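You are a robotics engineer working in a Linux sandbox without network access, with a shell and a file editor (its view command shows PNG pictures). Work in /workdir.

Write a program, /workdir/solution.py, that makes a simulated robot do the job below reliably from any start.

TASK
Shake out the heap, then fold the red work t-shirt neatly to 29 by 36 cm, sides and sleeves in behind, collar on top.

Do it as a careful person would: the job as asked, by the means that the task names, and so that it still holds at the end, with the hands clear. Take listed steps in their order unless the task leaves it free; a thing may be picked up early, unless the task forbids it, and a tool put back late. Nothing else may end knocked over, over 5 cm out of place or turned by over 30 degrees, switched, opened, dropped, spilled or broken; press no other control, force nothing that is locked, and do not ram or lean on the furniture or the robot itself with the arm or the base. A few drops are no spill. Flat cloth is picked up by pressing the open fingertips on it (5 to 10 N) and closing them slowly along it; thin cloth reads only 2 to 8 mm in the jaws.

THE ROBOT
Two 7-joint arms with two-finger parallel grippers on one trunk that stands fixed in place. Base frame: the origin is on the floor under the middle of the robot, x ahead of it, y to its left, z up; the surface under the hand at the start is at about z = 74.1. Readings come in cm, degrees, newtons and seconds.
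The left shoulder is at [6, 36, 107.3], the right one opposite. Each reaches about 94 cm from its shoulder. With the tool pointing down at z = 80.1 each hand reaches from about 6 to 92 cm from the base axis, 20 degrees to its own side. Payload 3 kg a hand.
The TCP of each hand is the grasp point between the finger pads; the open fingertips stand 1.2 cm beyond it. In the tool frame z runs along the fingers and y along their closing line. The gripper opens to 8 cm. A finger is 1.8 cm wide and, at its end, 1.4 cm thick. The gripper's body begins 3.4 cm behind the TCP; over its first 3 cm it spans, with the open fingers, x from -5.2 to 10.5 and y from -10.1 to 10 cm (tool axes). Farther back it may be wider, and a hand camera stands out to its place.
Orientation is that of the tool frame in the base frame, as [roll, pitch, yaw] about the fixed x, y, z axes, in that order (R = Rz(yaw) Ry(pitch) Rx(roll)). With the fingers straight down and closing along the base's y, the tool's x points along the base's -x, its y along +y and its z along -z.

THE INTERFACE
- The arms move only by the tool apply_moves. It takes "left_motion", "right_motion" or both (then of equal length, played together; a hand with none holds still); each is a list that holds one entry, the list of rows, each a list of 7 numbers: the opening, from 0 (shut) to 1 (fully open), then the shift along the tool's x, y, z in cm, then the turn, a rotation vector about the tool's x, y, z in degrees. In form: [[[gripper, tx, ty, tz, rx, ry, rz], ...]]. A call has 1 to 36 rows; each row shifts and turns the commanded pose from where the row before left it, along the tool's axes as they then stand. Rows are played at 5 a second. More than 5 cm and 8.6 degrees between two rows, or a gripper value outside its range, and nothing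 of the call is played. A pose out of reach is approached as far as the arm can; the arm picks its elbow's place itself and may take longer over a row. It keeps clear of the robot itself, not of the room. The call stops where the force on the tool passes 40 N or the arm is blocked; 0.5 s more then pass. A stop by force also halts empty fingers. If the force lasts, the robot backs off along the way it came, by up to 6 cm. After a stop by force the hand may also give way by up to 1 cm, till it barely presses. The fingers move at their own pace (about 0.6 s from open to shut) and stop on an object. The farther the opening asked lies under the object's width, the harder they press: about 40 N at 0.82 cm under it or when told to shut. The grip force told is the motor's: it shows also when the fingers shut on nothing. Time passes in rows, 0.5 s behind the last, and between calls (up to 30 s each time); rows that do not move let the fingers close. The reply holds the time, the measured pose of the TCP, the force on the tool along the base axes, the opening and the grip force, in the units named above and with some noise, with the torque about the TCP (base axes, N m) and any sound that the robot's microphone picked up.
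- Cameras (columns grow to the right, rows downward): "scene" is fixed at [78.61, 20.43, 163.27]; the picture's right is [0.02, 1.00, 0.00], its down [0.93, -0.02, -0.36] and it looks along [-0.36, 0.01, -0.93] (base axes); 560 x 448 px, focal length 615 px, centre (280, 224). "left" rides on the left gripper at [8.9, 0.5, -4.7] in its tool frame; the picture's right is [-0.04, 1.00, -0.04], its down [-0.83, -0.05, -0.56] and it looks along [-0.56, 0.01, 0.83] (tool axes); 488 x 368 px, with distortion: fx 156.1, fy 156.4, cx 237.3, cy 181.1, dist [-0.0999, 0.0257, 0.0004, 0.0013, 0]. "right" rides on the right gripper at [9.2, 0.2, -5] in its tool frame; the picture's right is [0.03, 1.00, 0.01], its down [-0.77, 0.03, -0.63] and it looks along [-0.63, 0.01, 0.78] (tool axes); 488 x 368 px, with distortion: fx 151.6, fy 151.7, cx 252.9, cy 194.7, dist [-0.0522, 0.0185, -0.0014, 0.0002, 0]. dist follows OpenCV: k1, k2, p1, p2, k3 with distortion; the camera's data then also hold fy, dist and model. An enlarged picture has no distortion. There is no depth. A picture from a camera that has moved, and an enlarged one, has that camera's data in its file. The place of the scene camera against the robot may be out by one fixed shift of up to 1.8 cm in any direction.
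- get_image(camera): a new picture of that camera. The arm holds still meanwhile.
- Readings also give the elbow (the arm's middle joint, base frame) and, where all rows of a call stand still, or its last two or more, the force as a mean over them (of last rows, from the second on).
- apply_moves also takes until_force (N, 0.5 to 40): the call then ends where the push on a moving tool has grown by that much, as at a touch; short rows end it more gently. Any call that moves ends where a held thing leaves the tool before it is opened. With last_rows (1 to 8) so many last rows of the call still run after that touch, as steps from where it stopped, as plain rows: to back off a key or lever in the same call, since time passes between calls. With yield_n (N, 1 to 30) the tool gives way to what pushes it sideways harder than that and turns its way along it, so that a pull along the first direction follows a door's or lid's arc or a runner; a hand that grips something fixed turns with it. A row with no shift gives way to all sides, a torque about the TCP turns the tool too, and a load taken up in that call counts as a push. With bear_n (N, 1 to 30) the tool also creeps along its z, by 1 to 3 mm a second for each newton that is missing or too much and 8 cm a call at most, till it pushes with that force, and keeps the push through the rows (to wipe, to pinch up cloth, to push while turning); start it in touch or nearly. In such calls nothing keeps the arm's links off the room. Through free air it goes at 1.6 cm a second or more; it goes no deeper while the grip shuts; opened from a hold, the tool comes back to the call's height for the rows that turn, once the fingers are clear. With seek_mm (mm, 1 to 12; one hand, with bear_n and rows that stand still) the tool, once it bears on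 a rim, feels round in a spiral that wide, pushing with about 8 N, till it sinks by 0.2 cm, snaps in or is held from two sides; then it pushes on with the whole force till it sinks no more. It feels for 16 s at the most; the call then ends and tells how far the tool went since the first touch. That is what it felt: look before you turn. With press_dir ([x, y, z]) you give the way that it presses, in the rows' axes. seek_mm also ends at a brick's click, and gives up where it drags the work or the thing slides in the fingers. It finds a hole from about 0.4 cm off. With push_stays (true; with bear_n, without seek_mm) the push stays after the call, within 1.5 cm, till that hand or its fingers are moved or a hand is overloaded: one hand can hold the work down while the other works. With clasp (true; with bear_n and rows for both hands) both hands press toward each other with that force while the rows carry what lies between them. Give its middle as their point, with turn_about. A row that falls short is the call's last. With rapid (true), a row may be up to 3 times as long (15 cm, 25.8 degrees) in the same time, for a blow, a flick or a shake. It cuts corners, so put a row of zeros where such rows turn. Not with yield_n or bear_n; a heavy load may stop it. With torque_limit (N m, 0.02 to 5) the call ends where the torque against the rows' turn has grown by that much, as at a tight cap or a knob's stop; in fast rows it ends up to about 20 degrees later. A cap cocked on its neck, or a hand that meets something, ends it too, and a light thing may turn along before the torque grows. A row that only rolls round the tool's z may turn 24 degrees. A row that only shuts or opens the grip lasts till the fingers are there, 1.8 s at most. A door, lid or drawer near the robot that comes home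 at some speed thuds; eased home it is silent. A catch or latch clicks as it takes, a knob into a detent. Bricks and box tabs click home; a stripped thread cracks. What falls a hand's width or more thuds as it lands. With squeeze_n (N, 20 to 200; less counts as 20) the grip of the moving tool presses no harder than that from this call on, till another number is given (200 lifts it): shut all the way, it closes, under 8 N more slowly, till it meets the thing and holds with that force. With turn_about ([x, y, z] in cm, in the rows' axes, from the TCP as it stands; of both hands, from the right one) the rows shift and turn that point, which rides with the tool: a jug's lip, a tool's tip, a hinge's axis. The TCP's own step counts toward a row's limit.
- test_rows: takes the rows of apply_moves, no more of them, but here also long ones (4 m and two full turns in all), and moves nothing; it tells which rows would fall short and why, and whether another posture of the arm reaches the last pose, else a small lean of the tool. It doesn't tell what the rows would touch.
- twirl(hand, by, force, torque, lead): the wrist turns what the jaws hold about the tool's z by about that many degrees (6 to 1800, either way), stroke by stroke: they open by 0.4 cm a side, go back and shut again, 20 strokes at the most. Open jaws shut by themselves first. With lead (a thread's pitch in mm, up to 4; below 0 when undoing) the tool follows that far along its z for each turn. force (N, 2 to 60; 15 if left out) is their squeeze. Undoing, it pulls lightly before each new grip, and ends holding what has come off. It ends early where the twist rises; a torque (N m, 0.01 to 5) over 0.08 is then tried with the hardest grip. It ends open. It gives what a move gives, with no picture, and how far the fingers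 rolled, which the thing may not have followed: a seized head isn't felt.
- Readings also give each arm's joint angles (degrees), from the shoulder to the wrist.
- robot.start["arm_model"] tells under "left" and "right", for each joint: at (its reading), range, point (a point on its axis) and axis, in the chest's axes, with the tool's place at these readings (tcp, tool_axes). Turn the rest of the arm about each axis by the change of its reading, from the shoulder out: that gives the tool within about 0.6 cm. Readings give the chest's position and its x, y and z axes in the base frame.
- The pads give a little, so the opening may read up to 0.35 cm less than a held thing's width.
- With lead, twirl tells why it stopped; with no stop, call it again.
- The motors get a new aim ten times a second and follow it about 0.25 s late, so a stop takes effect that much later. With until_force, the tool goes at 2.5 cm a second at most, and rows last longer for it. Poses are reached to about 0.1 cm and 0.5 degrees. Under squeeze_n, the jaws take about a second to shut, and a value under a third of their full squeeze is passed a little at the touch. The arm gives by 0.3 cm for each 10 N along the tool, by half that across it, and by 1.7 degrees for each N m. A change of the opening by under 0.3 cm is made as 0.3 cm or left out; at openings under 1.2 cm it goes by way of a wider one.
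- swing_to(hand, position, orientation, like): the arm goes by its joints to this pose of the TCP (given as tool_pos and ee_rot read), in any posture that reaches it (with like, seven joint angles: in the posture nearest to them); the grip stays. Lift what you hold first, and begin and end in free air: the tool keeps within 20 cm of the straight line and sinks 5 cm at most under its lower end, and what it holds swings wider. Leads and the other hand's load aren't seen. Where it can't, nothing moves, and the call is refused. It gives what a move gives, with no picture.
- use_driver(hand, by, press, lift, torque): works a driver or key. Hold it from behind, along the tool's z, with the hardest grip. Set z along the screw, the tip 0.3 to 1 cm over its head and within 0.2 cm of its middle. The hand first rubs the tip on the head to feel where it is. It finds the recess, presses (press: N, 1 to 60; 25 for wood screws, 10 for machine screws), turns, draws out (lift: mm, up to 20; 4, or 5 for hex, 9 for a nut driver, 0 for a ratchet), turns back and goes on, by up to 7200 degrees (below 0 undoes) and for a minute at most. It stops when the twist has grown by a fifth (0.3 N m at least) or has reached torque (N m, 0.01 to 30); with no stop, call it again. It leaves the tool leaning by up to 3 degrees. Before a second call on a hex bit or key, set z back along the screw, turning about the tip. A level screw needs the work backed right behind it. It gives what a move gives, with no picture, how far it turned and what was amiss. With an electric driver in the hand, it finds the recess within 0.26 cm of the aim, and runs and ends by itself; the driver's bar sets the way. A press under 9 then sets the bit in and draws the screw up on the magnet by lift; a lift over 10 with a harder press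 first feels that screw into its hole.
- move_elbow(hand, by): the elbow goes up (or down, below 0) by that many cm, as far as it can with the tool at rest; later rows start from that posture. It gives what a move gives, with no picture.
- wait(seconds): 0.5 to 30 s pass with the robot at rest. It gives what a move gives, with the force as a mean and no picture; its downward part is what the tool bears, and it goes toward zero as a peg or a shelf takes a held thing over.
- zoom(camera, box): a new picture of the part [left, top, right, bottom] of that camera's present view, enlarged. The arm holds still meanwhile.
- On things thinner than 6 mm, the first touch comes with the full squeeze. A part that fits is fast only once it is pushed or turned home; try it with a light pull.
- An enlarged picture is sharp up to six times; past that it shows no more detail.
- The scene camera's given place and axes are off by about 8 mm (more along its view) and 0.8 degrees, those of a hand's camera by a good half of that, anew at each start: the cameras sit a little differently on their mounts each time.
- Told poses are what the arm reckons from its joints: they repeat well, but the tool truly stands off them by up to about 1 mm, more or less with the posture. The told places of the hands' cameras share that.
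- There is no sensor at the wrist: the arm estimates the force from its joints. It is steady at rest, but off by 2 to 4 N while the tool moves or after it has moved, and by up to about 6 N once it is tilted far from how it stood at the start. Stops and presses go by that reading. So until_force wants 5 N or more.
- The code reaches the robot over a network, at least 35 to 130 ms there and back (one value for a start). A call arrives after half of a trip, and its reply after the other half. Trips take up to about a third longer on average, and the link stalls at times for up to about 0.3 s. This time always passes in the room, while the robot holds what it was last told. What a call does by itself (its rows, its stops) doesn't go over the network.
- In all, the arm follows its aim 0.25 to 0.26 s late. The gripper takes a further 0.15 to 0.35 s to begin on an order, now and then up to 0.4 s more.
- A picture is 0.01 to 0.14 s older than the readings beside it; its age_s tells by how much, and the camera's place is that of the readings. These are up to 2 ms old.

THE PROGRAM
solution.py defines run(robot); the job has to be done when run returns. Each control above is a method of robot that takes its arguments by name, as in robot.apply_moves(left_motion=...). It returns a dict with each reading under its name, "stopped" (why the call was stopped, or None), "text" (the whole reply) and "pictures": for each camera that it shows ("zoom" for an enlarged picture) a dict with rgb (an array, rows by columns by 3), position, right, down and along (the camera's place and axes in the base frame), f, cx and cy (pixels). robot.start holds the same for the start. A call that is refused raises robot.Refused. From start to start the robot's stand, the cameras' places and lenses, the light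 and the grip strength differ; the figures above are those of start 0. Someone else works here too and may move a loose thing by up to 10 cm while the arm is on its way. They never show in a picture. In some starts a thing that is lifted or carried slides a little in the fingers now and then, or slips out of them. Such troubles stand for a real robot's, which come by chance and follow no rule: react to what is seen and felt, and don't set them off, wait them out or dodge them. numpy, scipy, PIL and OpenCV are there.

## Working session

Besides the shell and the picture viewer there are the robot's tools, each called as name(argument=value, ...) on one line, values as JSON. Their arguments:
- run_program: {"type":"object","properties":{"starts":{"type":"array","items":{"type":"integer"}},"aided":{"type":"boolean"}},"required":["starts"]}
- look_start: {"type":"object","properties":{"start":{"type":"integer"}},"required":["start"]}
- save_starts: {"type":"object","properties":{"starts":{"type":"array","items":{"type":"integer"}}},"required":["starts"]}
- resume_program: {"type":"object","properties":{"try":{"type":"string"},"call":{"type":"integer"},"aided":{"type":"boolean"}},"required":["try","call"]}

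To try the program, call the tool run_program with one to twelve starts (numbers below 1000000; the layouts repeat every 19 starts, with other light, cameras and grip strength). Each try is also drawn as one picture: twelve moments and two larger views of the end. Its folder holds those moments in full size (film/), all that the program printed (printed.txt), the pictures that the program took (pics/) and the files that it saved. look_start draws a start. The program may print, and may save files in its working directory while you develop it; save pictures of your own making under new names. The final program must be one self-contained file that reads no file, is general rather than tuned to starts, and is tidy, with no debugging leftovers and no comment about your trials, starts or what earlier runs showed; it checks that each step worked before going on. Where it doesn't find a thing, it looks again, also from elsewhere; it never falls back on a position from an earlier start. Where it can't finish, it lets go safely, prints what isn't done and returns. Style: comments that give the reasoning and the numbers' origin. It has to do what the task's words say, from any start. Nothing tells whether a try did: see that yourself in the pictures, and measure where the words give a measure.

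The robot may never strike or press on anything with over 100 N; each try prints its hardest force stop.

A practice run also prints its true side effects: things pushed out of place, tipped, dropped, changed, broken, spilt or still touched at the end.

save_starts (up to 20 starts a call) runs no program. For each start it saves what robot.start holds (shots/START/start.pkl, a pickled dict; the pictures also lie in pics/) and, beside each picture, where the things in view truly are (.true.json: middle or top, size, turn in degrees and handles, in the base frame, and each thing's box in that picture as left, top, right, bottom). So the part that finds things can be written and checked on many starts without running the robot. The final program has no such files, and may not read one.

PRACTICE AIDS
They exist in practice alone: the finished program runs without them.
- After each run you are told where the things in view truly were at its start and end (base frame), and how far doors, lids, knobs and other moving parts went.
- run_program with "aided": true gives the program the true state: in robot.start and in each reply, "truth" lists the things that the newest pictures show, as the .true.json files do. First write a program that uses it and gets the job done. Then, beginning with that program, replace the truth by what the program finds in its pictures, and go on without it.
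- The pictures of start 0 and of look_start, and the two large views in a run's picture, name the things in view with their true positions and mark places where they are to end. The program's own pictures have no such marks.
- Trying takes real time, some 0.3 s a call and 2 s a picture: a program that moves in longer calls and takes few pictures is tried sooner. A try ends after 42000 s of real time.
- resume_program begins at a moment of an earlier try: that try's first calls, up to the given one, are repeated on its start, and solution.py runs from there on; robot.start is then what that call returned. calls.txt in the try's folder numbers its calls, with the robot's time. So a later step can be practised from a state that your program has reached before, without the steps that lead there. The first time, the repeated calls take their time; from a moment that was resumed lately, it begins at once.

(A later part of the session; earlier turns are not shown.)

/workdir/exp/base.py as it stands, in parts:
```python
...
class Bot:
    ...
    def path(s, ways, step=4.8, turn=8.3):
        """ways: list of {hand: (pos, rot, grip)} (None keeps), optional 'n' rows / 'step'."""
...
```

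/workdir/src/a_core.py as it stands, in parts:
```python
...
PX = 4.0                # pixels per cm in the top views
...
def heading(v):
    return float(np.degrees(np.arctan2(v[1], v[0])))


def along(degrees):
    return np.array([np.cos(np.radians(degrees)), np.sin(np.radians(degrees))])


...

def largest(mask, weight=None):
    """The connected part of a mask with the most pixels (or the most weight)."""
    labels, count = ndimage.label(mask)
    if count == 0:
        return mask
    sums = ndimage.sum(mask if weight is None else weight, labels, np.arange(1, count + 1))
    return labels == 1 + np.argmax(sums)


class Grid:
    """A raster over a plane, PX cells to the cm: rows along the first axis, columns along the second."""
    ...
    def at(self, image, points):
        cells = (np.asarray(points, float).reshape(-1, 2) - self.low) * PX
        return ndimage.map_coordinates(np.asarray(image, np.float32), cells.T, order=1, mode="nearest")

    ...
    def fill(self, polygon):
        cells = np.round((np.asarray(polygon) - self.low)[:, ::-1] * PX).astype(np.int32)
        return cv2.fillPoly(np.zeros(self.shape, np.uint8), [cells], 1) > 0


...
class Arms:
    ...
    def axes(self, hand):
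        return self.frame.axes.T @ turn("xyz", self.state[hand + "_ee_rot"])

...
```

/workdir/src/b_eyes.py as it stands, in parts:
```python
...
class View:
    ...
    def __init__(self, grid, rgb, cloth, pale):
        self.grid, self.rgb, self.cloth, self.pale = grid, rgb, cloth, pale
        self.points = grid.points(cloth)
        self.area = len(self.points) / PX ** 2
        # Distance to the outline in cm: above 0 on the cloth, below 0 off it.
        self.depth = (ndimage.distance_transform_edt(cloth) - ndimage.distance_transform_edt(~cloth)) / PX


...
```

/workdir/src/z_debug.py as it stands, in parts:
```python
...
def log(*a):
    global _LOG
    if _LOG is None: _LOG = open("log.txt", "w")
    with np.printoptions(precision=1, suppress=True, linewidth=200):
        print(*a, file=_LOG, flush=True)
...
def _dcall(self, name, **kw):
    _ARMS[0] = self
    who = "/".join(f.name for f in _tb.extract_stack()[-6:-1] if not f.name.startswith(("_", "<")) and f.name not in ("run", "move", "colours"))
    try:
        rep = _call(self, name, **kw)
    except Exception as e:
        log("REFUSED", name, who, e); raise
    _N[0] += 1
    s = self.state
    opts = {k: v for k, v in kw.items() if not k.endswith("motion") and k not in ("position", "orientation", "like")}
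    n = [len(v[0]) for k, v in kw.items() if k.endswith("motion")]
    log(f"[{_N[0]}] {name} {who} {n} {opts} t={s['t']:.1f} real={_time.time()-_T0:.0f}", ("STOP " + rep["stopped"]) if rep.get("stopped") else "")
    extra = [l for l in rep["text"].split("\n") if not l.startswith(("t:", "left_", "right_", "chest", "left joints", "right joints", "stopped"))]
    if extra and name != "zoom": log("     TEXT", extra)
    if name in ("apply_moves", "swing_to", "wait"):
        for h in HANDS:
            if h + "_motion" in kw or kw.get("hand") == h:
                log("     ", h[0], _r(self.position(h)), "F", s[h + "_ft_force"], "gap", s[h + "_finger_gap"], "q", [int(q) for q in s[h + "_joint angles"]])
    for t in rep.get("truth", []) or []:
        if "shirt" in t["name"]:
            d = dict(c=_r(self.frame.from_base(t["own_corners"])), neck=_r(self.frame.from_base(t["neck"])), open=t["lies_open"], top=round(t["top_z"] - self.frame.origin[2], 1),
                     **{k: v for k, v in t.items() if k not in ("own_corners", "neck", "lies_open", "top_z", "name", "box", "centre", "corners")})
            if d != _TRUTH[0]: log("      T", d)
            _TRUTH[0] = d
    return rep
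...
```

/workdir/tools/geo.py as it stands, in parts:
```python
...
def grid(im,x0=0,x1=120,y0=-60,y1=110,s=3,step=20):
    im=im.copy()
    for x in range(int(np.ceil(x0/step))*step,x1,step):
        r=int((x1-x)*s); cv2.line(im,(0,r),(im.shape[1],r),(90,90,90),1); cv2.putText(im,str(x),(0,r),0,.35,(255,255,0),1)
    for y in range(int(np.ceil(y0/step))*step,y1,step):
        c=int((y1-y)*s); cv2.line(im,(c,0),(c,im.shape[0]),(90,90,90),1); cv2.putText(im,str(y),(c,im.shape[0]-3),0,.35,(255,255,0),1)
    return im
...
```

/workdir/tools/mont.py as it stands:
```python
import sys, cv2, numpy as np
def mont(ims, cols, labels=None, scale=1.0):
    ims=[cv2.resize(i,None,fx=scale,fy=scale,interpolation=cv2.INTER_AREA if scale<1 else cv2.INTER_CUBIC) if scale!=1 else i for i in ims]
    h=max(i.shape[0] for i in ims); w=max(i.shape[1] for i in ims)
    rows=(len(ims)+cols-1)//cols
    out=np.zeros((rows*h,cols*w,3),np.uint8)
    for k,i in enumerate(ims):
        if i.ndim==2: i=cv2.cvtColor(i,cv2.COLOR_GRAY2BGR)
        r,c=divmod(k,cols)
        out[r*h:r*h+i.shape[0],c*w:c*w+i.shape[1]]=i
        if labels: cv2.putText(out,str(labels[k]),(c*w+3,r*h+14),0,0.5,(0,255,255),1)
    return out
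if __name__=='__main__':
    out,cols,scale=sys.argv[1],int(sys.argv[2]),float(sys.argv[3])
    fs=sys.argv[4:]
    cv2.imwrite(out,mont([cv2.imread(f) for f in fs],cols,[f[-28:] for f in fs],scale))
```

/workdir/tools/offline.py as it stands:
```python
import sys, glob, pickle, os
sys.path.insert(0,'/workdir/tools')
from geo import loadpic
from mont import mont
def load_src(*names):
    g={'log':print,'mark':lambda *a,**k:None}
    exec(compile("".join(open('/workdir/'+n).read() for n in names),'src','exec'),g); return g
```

View /workdir/view/a.png

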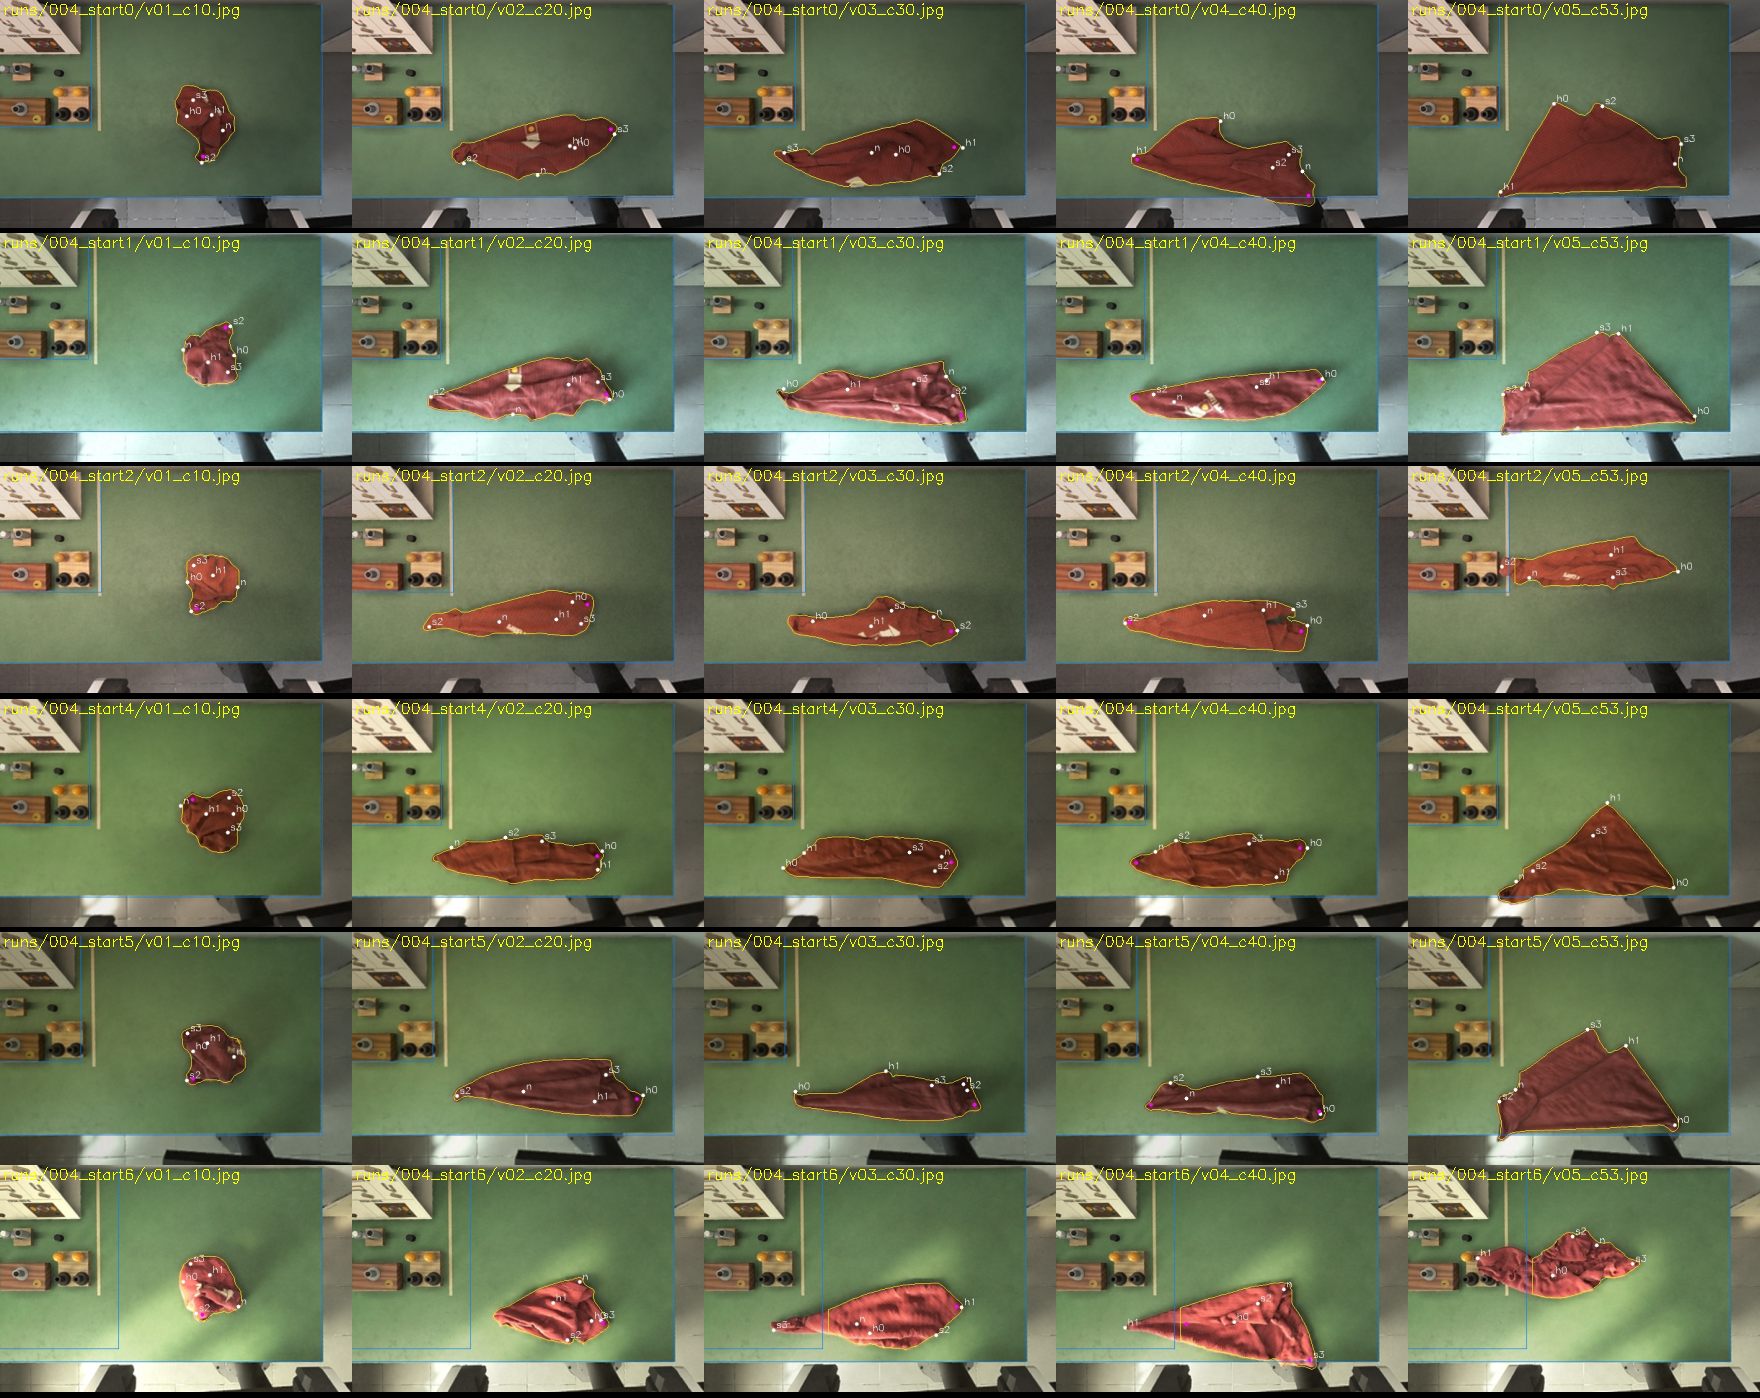

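```bash
cd /workdir && cat >> tools/offline.py <<'E'
import numpy as np, cv2
def load_view(g, f):
    d=pickle.load(open(f,'rb')); sh=d['shape']; grid=g['Grid'](d['low'], d['low']+(np.array(sh)-0.5)/g['PX'])
    un=lambda b: np.unpackbits(b)[:sh[0]*sh[1]].reshape(sh)>0
    v=g['View'](grid,cv2.imdecode(d['rgb'],1),un(d['cloth']),un(d['pale'])); v.d=d; v.truth=d['truth']; v.file=f
    return v
def canvas(v,boost=False):
    im=v.rgb[...,::-1].copy()
    if boost:
        r=v.rgb[...,0].astype('f4'); m=np.median(r[v.cloth])
        im[v.cloth]=np.clip(128+(r[v.cloth]/m-1)*350,0,255)[:,None]
    return np.ascontiguousarray(im[::-1,::-1])
def px(v,pts): 
    pts=np.asarray(pts,float).reshape(-1,np.shape(pts)[-1])
    return np.round(np.c_[v.grid.shape[1]-1-(pts[:,1]-v.grid.low[1])*4, v.grid.shape[0]-1-(pts[:,0]-v.grid.low[0])*4]).astype(np.int32)
def draw_truth(v,im):
    if v.truth:
        for p,l in zip(px(v,v.truth['c']+[v.truth['neck']]),['h0','h1','s2','s3','n']):
            cv2.circle(im,tuple(p),3,(255,255,0),-1); cv2.putText(im,l,(p[0]+4,p[1]-4),0,.5,(255,255,0),1)
E
python3 - <<'E'
import sys; sys.path.insert(0,'tools')
from offline import *
g=load_src('src/a_core.py','src/b_eyes.py')
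ims=[];S=(0,1,4,5,9,13,14,16)
for s in S:
    v=load_view(g,f'runs/004_start{s}/v05_c53.pkl'); im=canvas(v,True); draw_truth(v,im); ims.append(im[-280:-20,130:490]); print(s,round(v.area))
ims.append(cv2.resize(cv2.imread(sorted(glob.glob('runs/004_start13/pics/*left.png'))[-1]),(360,260)))
cv2.imwrite('view/a.png',mont(ims,3,list(S)+['held'],1.5))
E
```

```text
0 1894
1 2014
4 1369
5 1936
9 2074
13 2471
14 1860
16 1975
```

View /workdir/view/a.png

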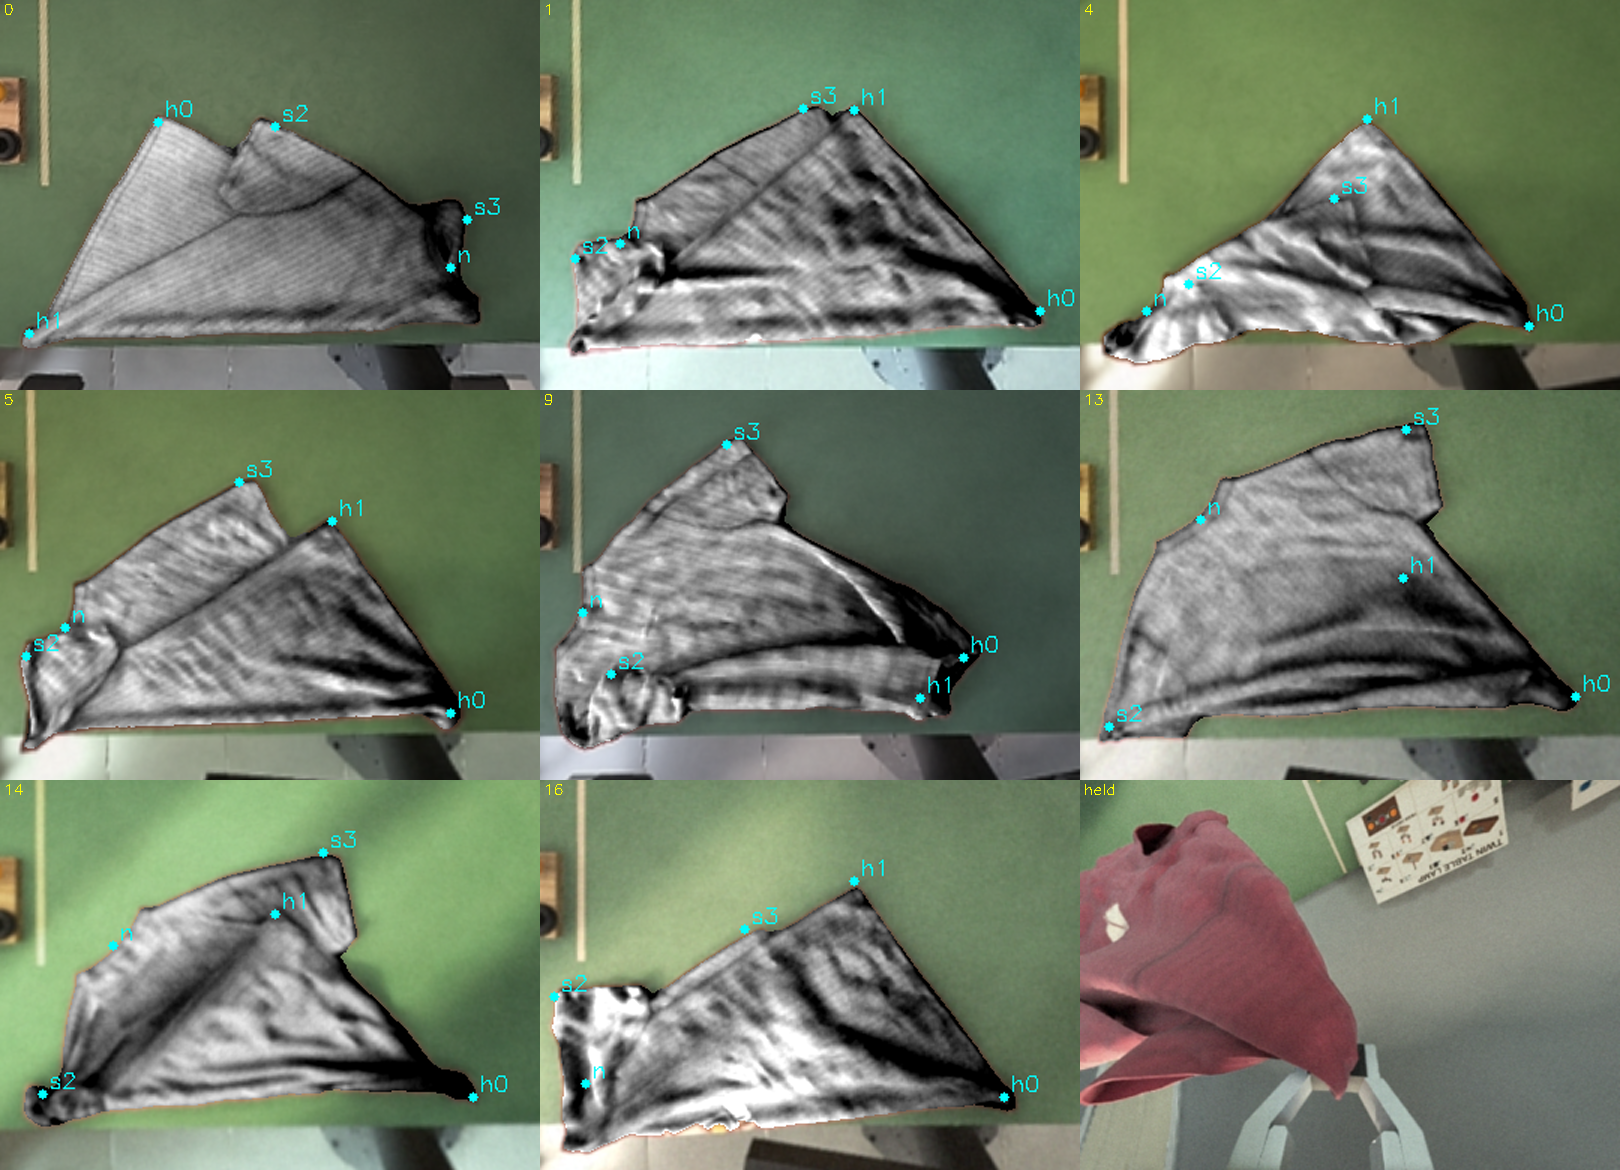

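```bash
cd /workdir
cat > src/c_shirt.py <<'E'


# ---------------------------------------------------------------- the shirt's shape

# Half the outline of the t-shirt lying flat, in cm across from its middle and up from the hem.
HEM, ARMPIT, CUFF, SLEEVE, NECK = (22.5, 0.0), (25.0, 42.0), (30.0, 42.0), (37.0, 54.0), (7.5, 71.0)
HALF = np.array([HEM, ARMPIT, CUFF, SLEEVE, (22.0, 64.5), NECK, (3.5, 69.0)])
PATTERN = np.concatenate([HALF, HALF[::-1] * [-1, 1]])


def resample(polygon, spacing):
    """Evenly spaced points round a closed polygon."""
    closed = np.concatenate([polygon, polygon[:1]])
    run = np.concatenate([[0], np.cumsum(np.linalg.norm(np.diff(closed, axis=0), axis=1))])
    stations = np.arange(0, run[-1], spacing)
    return np.stack([np.interp(stations, run, closed[:, k]) for k in (0, 1)], -1)


PATTERN_GRID = Grid((-70, -35), (70, 105))
PATTERN_DEPTH = signed_distance(PATTERN_GRID.fill(PATTERN))
PATTERN_RIM = np.concatenate([PATTERN, resample(PATTERN, 3.0)])


class Layout:
    """The shirt lying flat but for one straight crease that runs roughly along the table's front edge.
    Parameters: the hem's middle (2), the heading from hem to collar, the size,
    the crease's distance from the origin and the heading of its normal, which points to the cloth."""

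    def __init__(self, parameters):
        self.parameters = np.asarray(parameters, float)
        x, y, self.heading, self.size, self.offset, normal = parameters
        self.origin, self.normal = np.array([x, y]), along(normal)
        self.axes = np.stack([along(self.heading - 90), along(self.heading)])
        self.misfit = np.inf

    def spread(self, points):
        """Where points of the pattern would lie without the crease."""
        return self.origin + self.size * np.asarray(points, float) @ self.axes

    def to_pattern(self, points):
        return (np.asarray(points, float) - self.origin) @ self.axes.T / self.size

    def beyond(self, points):
        """Distance of table points from the crease, on the cloth's side."""
        return np.asarray(points) @ self.normal - self.offset

    def mirror(self, points):
        return points - 2 * self.beyond(points)[..., None] * self.normal

    def place(self, points):
        """Where points of the pattern lie."""
        flat = self.spread(points)
        return np.where(self.beyond(flat)[..., None] < 0, self.mirror(flat), flat)

    def other_layer(self):
        """The same layout, told from the part that is folded over."""
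        normal = heading(self.normal)
        twin = Layout([*self.mirror(self.origin), 2 * normal + 180 - self.heading, self.size, self.offset, normal])
        twin.misfit = self.misfit
        return twin

    def errors(self, view, outline):
        """How far the seen outline is from the modelled one, and how far the model sticks out of the cloth."""
        inside = np.maximum(*(PATTERN_GRID.at(PATTERN_DEPTH, self.to_pattern(points))
                              for points in (outline, self.mirror(outline))))
        return np.concatenate([np.minimum(inside, self.beyond(outline)),
                               np.minimum(view.grid.at(view.depth, self.place(PATTERN_RIM)), 0)])


def front_crease(outline):
    """The line along the longest straight stretch of the outline's near side: offset and normal's heading."""
    def support(normal):
        distance = outline @ along(normal)
        return np.sum(distance < np.percentile(distance, 8) + 1.5)
    normal = max(np.arange(-30.0, 31.0), key=support)
    return np.percentile(outline @ along(normal), 15), normal


def fit_layout(view):
    """The layout that best explains the outline: a coarse search over all headings and
    crease positions, and then least squares from the best few."""
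    outline = resample(view.grid.outline(view.cloth), 2.0)
    offset, normal = front_crease(outline)
    out, side = along(normal), along(normal + 90)
    middle = (np.max(outline @ side) + np.min(outline @ side)) / 2
    reach = np.max(outline @ out)
    guesses = []
    for angle in range(0, 360, 6):
        corners = Layout([0, 0, angle, 1, 0, 0]).spread(PATTERN)
        # The part that lies farthest from the crease is taken as the unfolded one.
        start = ((reach - np.max(corners @ out)) * out
                 + (middle - (np.max(corners @ side) + np.min(corners @ side)) / 2) * side)
        options = [Layout([*(start + a * out + b * side), angle, 1, offset, normal])
                   for a in (-2, 0, 2, 5) for b in (-4, -2, 0, 2, 4)]
        costs = [np.minimum(np.abs(option.errors(view, outline)), 4).mean() for option in options]
        guesses.append((min(costs), options[int(np.argmin(costs))].parameters))

    def residuals(parameters):
        # Sizes differ by some percent only: 2 % weighs as much as 1 cm at one point.
        return np.append(Layout(parameters).errors(view, outline), np.full(25, 10 * (parameters[3] - 1)))

    layouts = []
    for _, guess in sorted(guesses, key=lambda guess: guess[0])[:8]:
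        layout = Layout(optimize.least_squares(residuals, guess, loss="cauchy", f_scale=0.7, diff_step=None,
                                               x_scale=[1, 1, 2, 0.03, 1, 1], max_nfev=40).x)
        layout.misfit = np.minimum(np.abs(layout.errors(view, outline)), 4).mean()
        layouts.append(layout)
    return min(layouts, key=lambda layout: layout.misfit)
E
python3 - <<'E'
s=open('src/a_core.py').read()
s=s.replace('''def largest(mask''','''def signed_distance(mask):
    """Distance to the mask's outline in cm: above 0 inside, below 0 outside."""
    return np.where(mask, ndimage.distance_transform_edt(mask) - 0.5, 0.5 - ndimage.distance_transform_edt(~mask)) / PX


def largest(mask''')
s=s.replace("ndimage.map_coordinates(np.asarray(image, np.float32), cells.T, order=1, mode=\"nearest\")","ndimage.map_coordinates(image, cells.T, output=float, order=1, mode=\"nearest\")")
open('src/a_core.py','w').write(s)
s=open('src/b_eyes.py').read()
s=s.replace('''        # Distance to the outline in cm: above 0 on the cloth, below 0 off it.
        self.depth = (ndimage.distance_transform_edt(cloth) - ndimage.distance_transform_edt(~cloth)) / PX
''','''        self.depth = signed_distance(cloth)
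''')
open('src/b_eyes.py','w').write(s)
s=open('src/c_shirt.py').read().replace(" diff_step=None,","")
open('src/c_shirt.py','w').write(s)
s=open('src/z_debug.py').read()
s=s.replace('"right joints", "stopped"))','"right joints", "stopped", "stops so far", "taken"))').replace('top=round(t["top_z"] - self.frame.origin[2], 1)','top=float(round(t["top_z"] - self.frame.origin[2], 1))')
open('src/z_debug.py','w').write(s)
E
cat > tools/fits.py <<'E'
import sys,time; sys.path.insert(0,'/workdir/tools')
from offline import *
g=load_src('src/a_core.py','src/b_eyes.py','src/c_shirt.py')
ims=[];labs=[]
for f in sys.argv[2:]:
    v=load_view(g,f); t=time.time(); L=g['fit_layout'](v); im=canvas(v); draw_truth(v,im)
    cv2.polylines(im,[px(v,L.place(g['resample'](g['PATTERN'],0.5)))],True,(0,255,255),1)
    ims.append(im[-320:-20,90:500]); labs.append(f"{f.split('/')[-2][4:]} {f.split('/')[-1][:3]} m={L.misfit:.2f} s={L.size:.3f}")
print(time.time()-t)
cv2.imwrite('/workdir/view/a.png',mont(ims,int(sys.argv[1]),labs))
E
python3 tools/fits.py 4 runs/004_start{0,1,4,5,9,13,14,16}/v05*.pkl runs/004_start{0,13,6}/v04*.pkl runs/004_start17/v03*.pkl
python3 - <<'E'
import sys; sys.path.insert(0,'tools')
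from offline import *
g=load_src('src/a_core.py','src/b_eyes.py')
for f in sorted(glob.glob('runs/004_start*/v03*.pkl')):
    v=load_view(g,f); t=g['chroma'](v.rgb)-v.d['grey']['left']; G=v.grid
    bare=(G.x>2)&(G.x<74)&(G.y>2)&(G.y<86)&(v.depth<-6)
    p=lambda a:np.percentile(a,[0.2,50,99.8]).round(2)
    core=g['morph'](v.pale,cv2.MORPH_ERODE,0.5)
    print(f[9:16],'mat r',p(t[bare][:,0]),'g',p(t[bare][:,1]),'shirt r',p(t[(v.depth>1)&~g['morph'](v.pale,cv2.MORPH_DILATE,2)][:,0]),'print',np.median(t[core],0).round(2) if core.any() else '')
E
```

```text
0.2271108627319336
start0/ mat r [-0.21 -0.14 -0.1 ] g [0.14 0.16 0.19] shirt r [0.63 0.82 1.04] print [ 0.14 -0.05]
start1/ mat r [-0.34 -0.24 -0.18] g [0.24 0.27 0.3 ] shirt r [0.33 0.71 0.91] print [ 0.15 -0.02]
start10 mat r [-0.25 -0.2  -0.13] g [0.16 0.2  0.23] shirt r [0.51 0.82 1.04] print [ 0.14 -0.02]
start13 mat r [-0.2  -0.14 -0.07] g [0.13 0.19 0.23] shirt r [0.67 0.88 1.03] print [ 0.06 -0.03]
start14 mat r [-0.29 -0.2  -0.16] g [0.2  0.24 0.3 ] shirt r [0.53 0.82 0.96] print 
start16 mat r [-0.21 -0.17 -0.1 ] g [0.17 0.2  0.23] shirt r [0.44 0.61 0.74] print [ 0.14 -0.01]
start17 mat r [-0.16 -0.13 -0.11] g [0.11 0.13 0.15] shirt r [0.55 0.77 0.87] print 
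start2/ mat r [-0.17 -0.12 -0.05] g [0.09 0.14 0.18] shirt r [0.6  0.73 0.85] print [ 0.07 -0.02]
start4/ mat r [-0.32 -0.28 -0.24] g [0.27 0.3  0.34] shirt r [0.51 0.68 0.8 ] print 
start5/ mat r [-0.35 -0.27 -0.22] g [0.3  0.35 0.39] shirt r [0.37 0.55 0.66] print 
start6/ mat r [-0.26 -0.21 -0.05] g [0.06 0.21 0.25] shirt r [0.39 0.83 1.03] print 
start9/ mat r [-0.25 -0.21 -0.17] g [0.16 0.18 0.2 ] shirt r [0.5  0.73 0.93] print 
```

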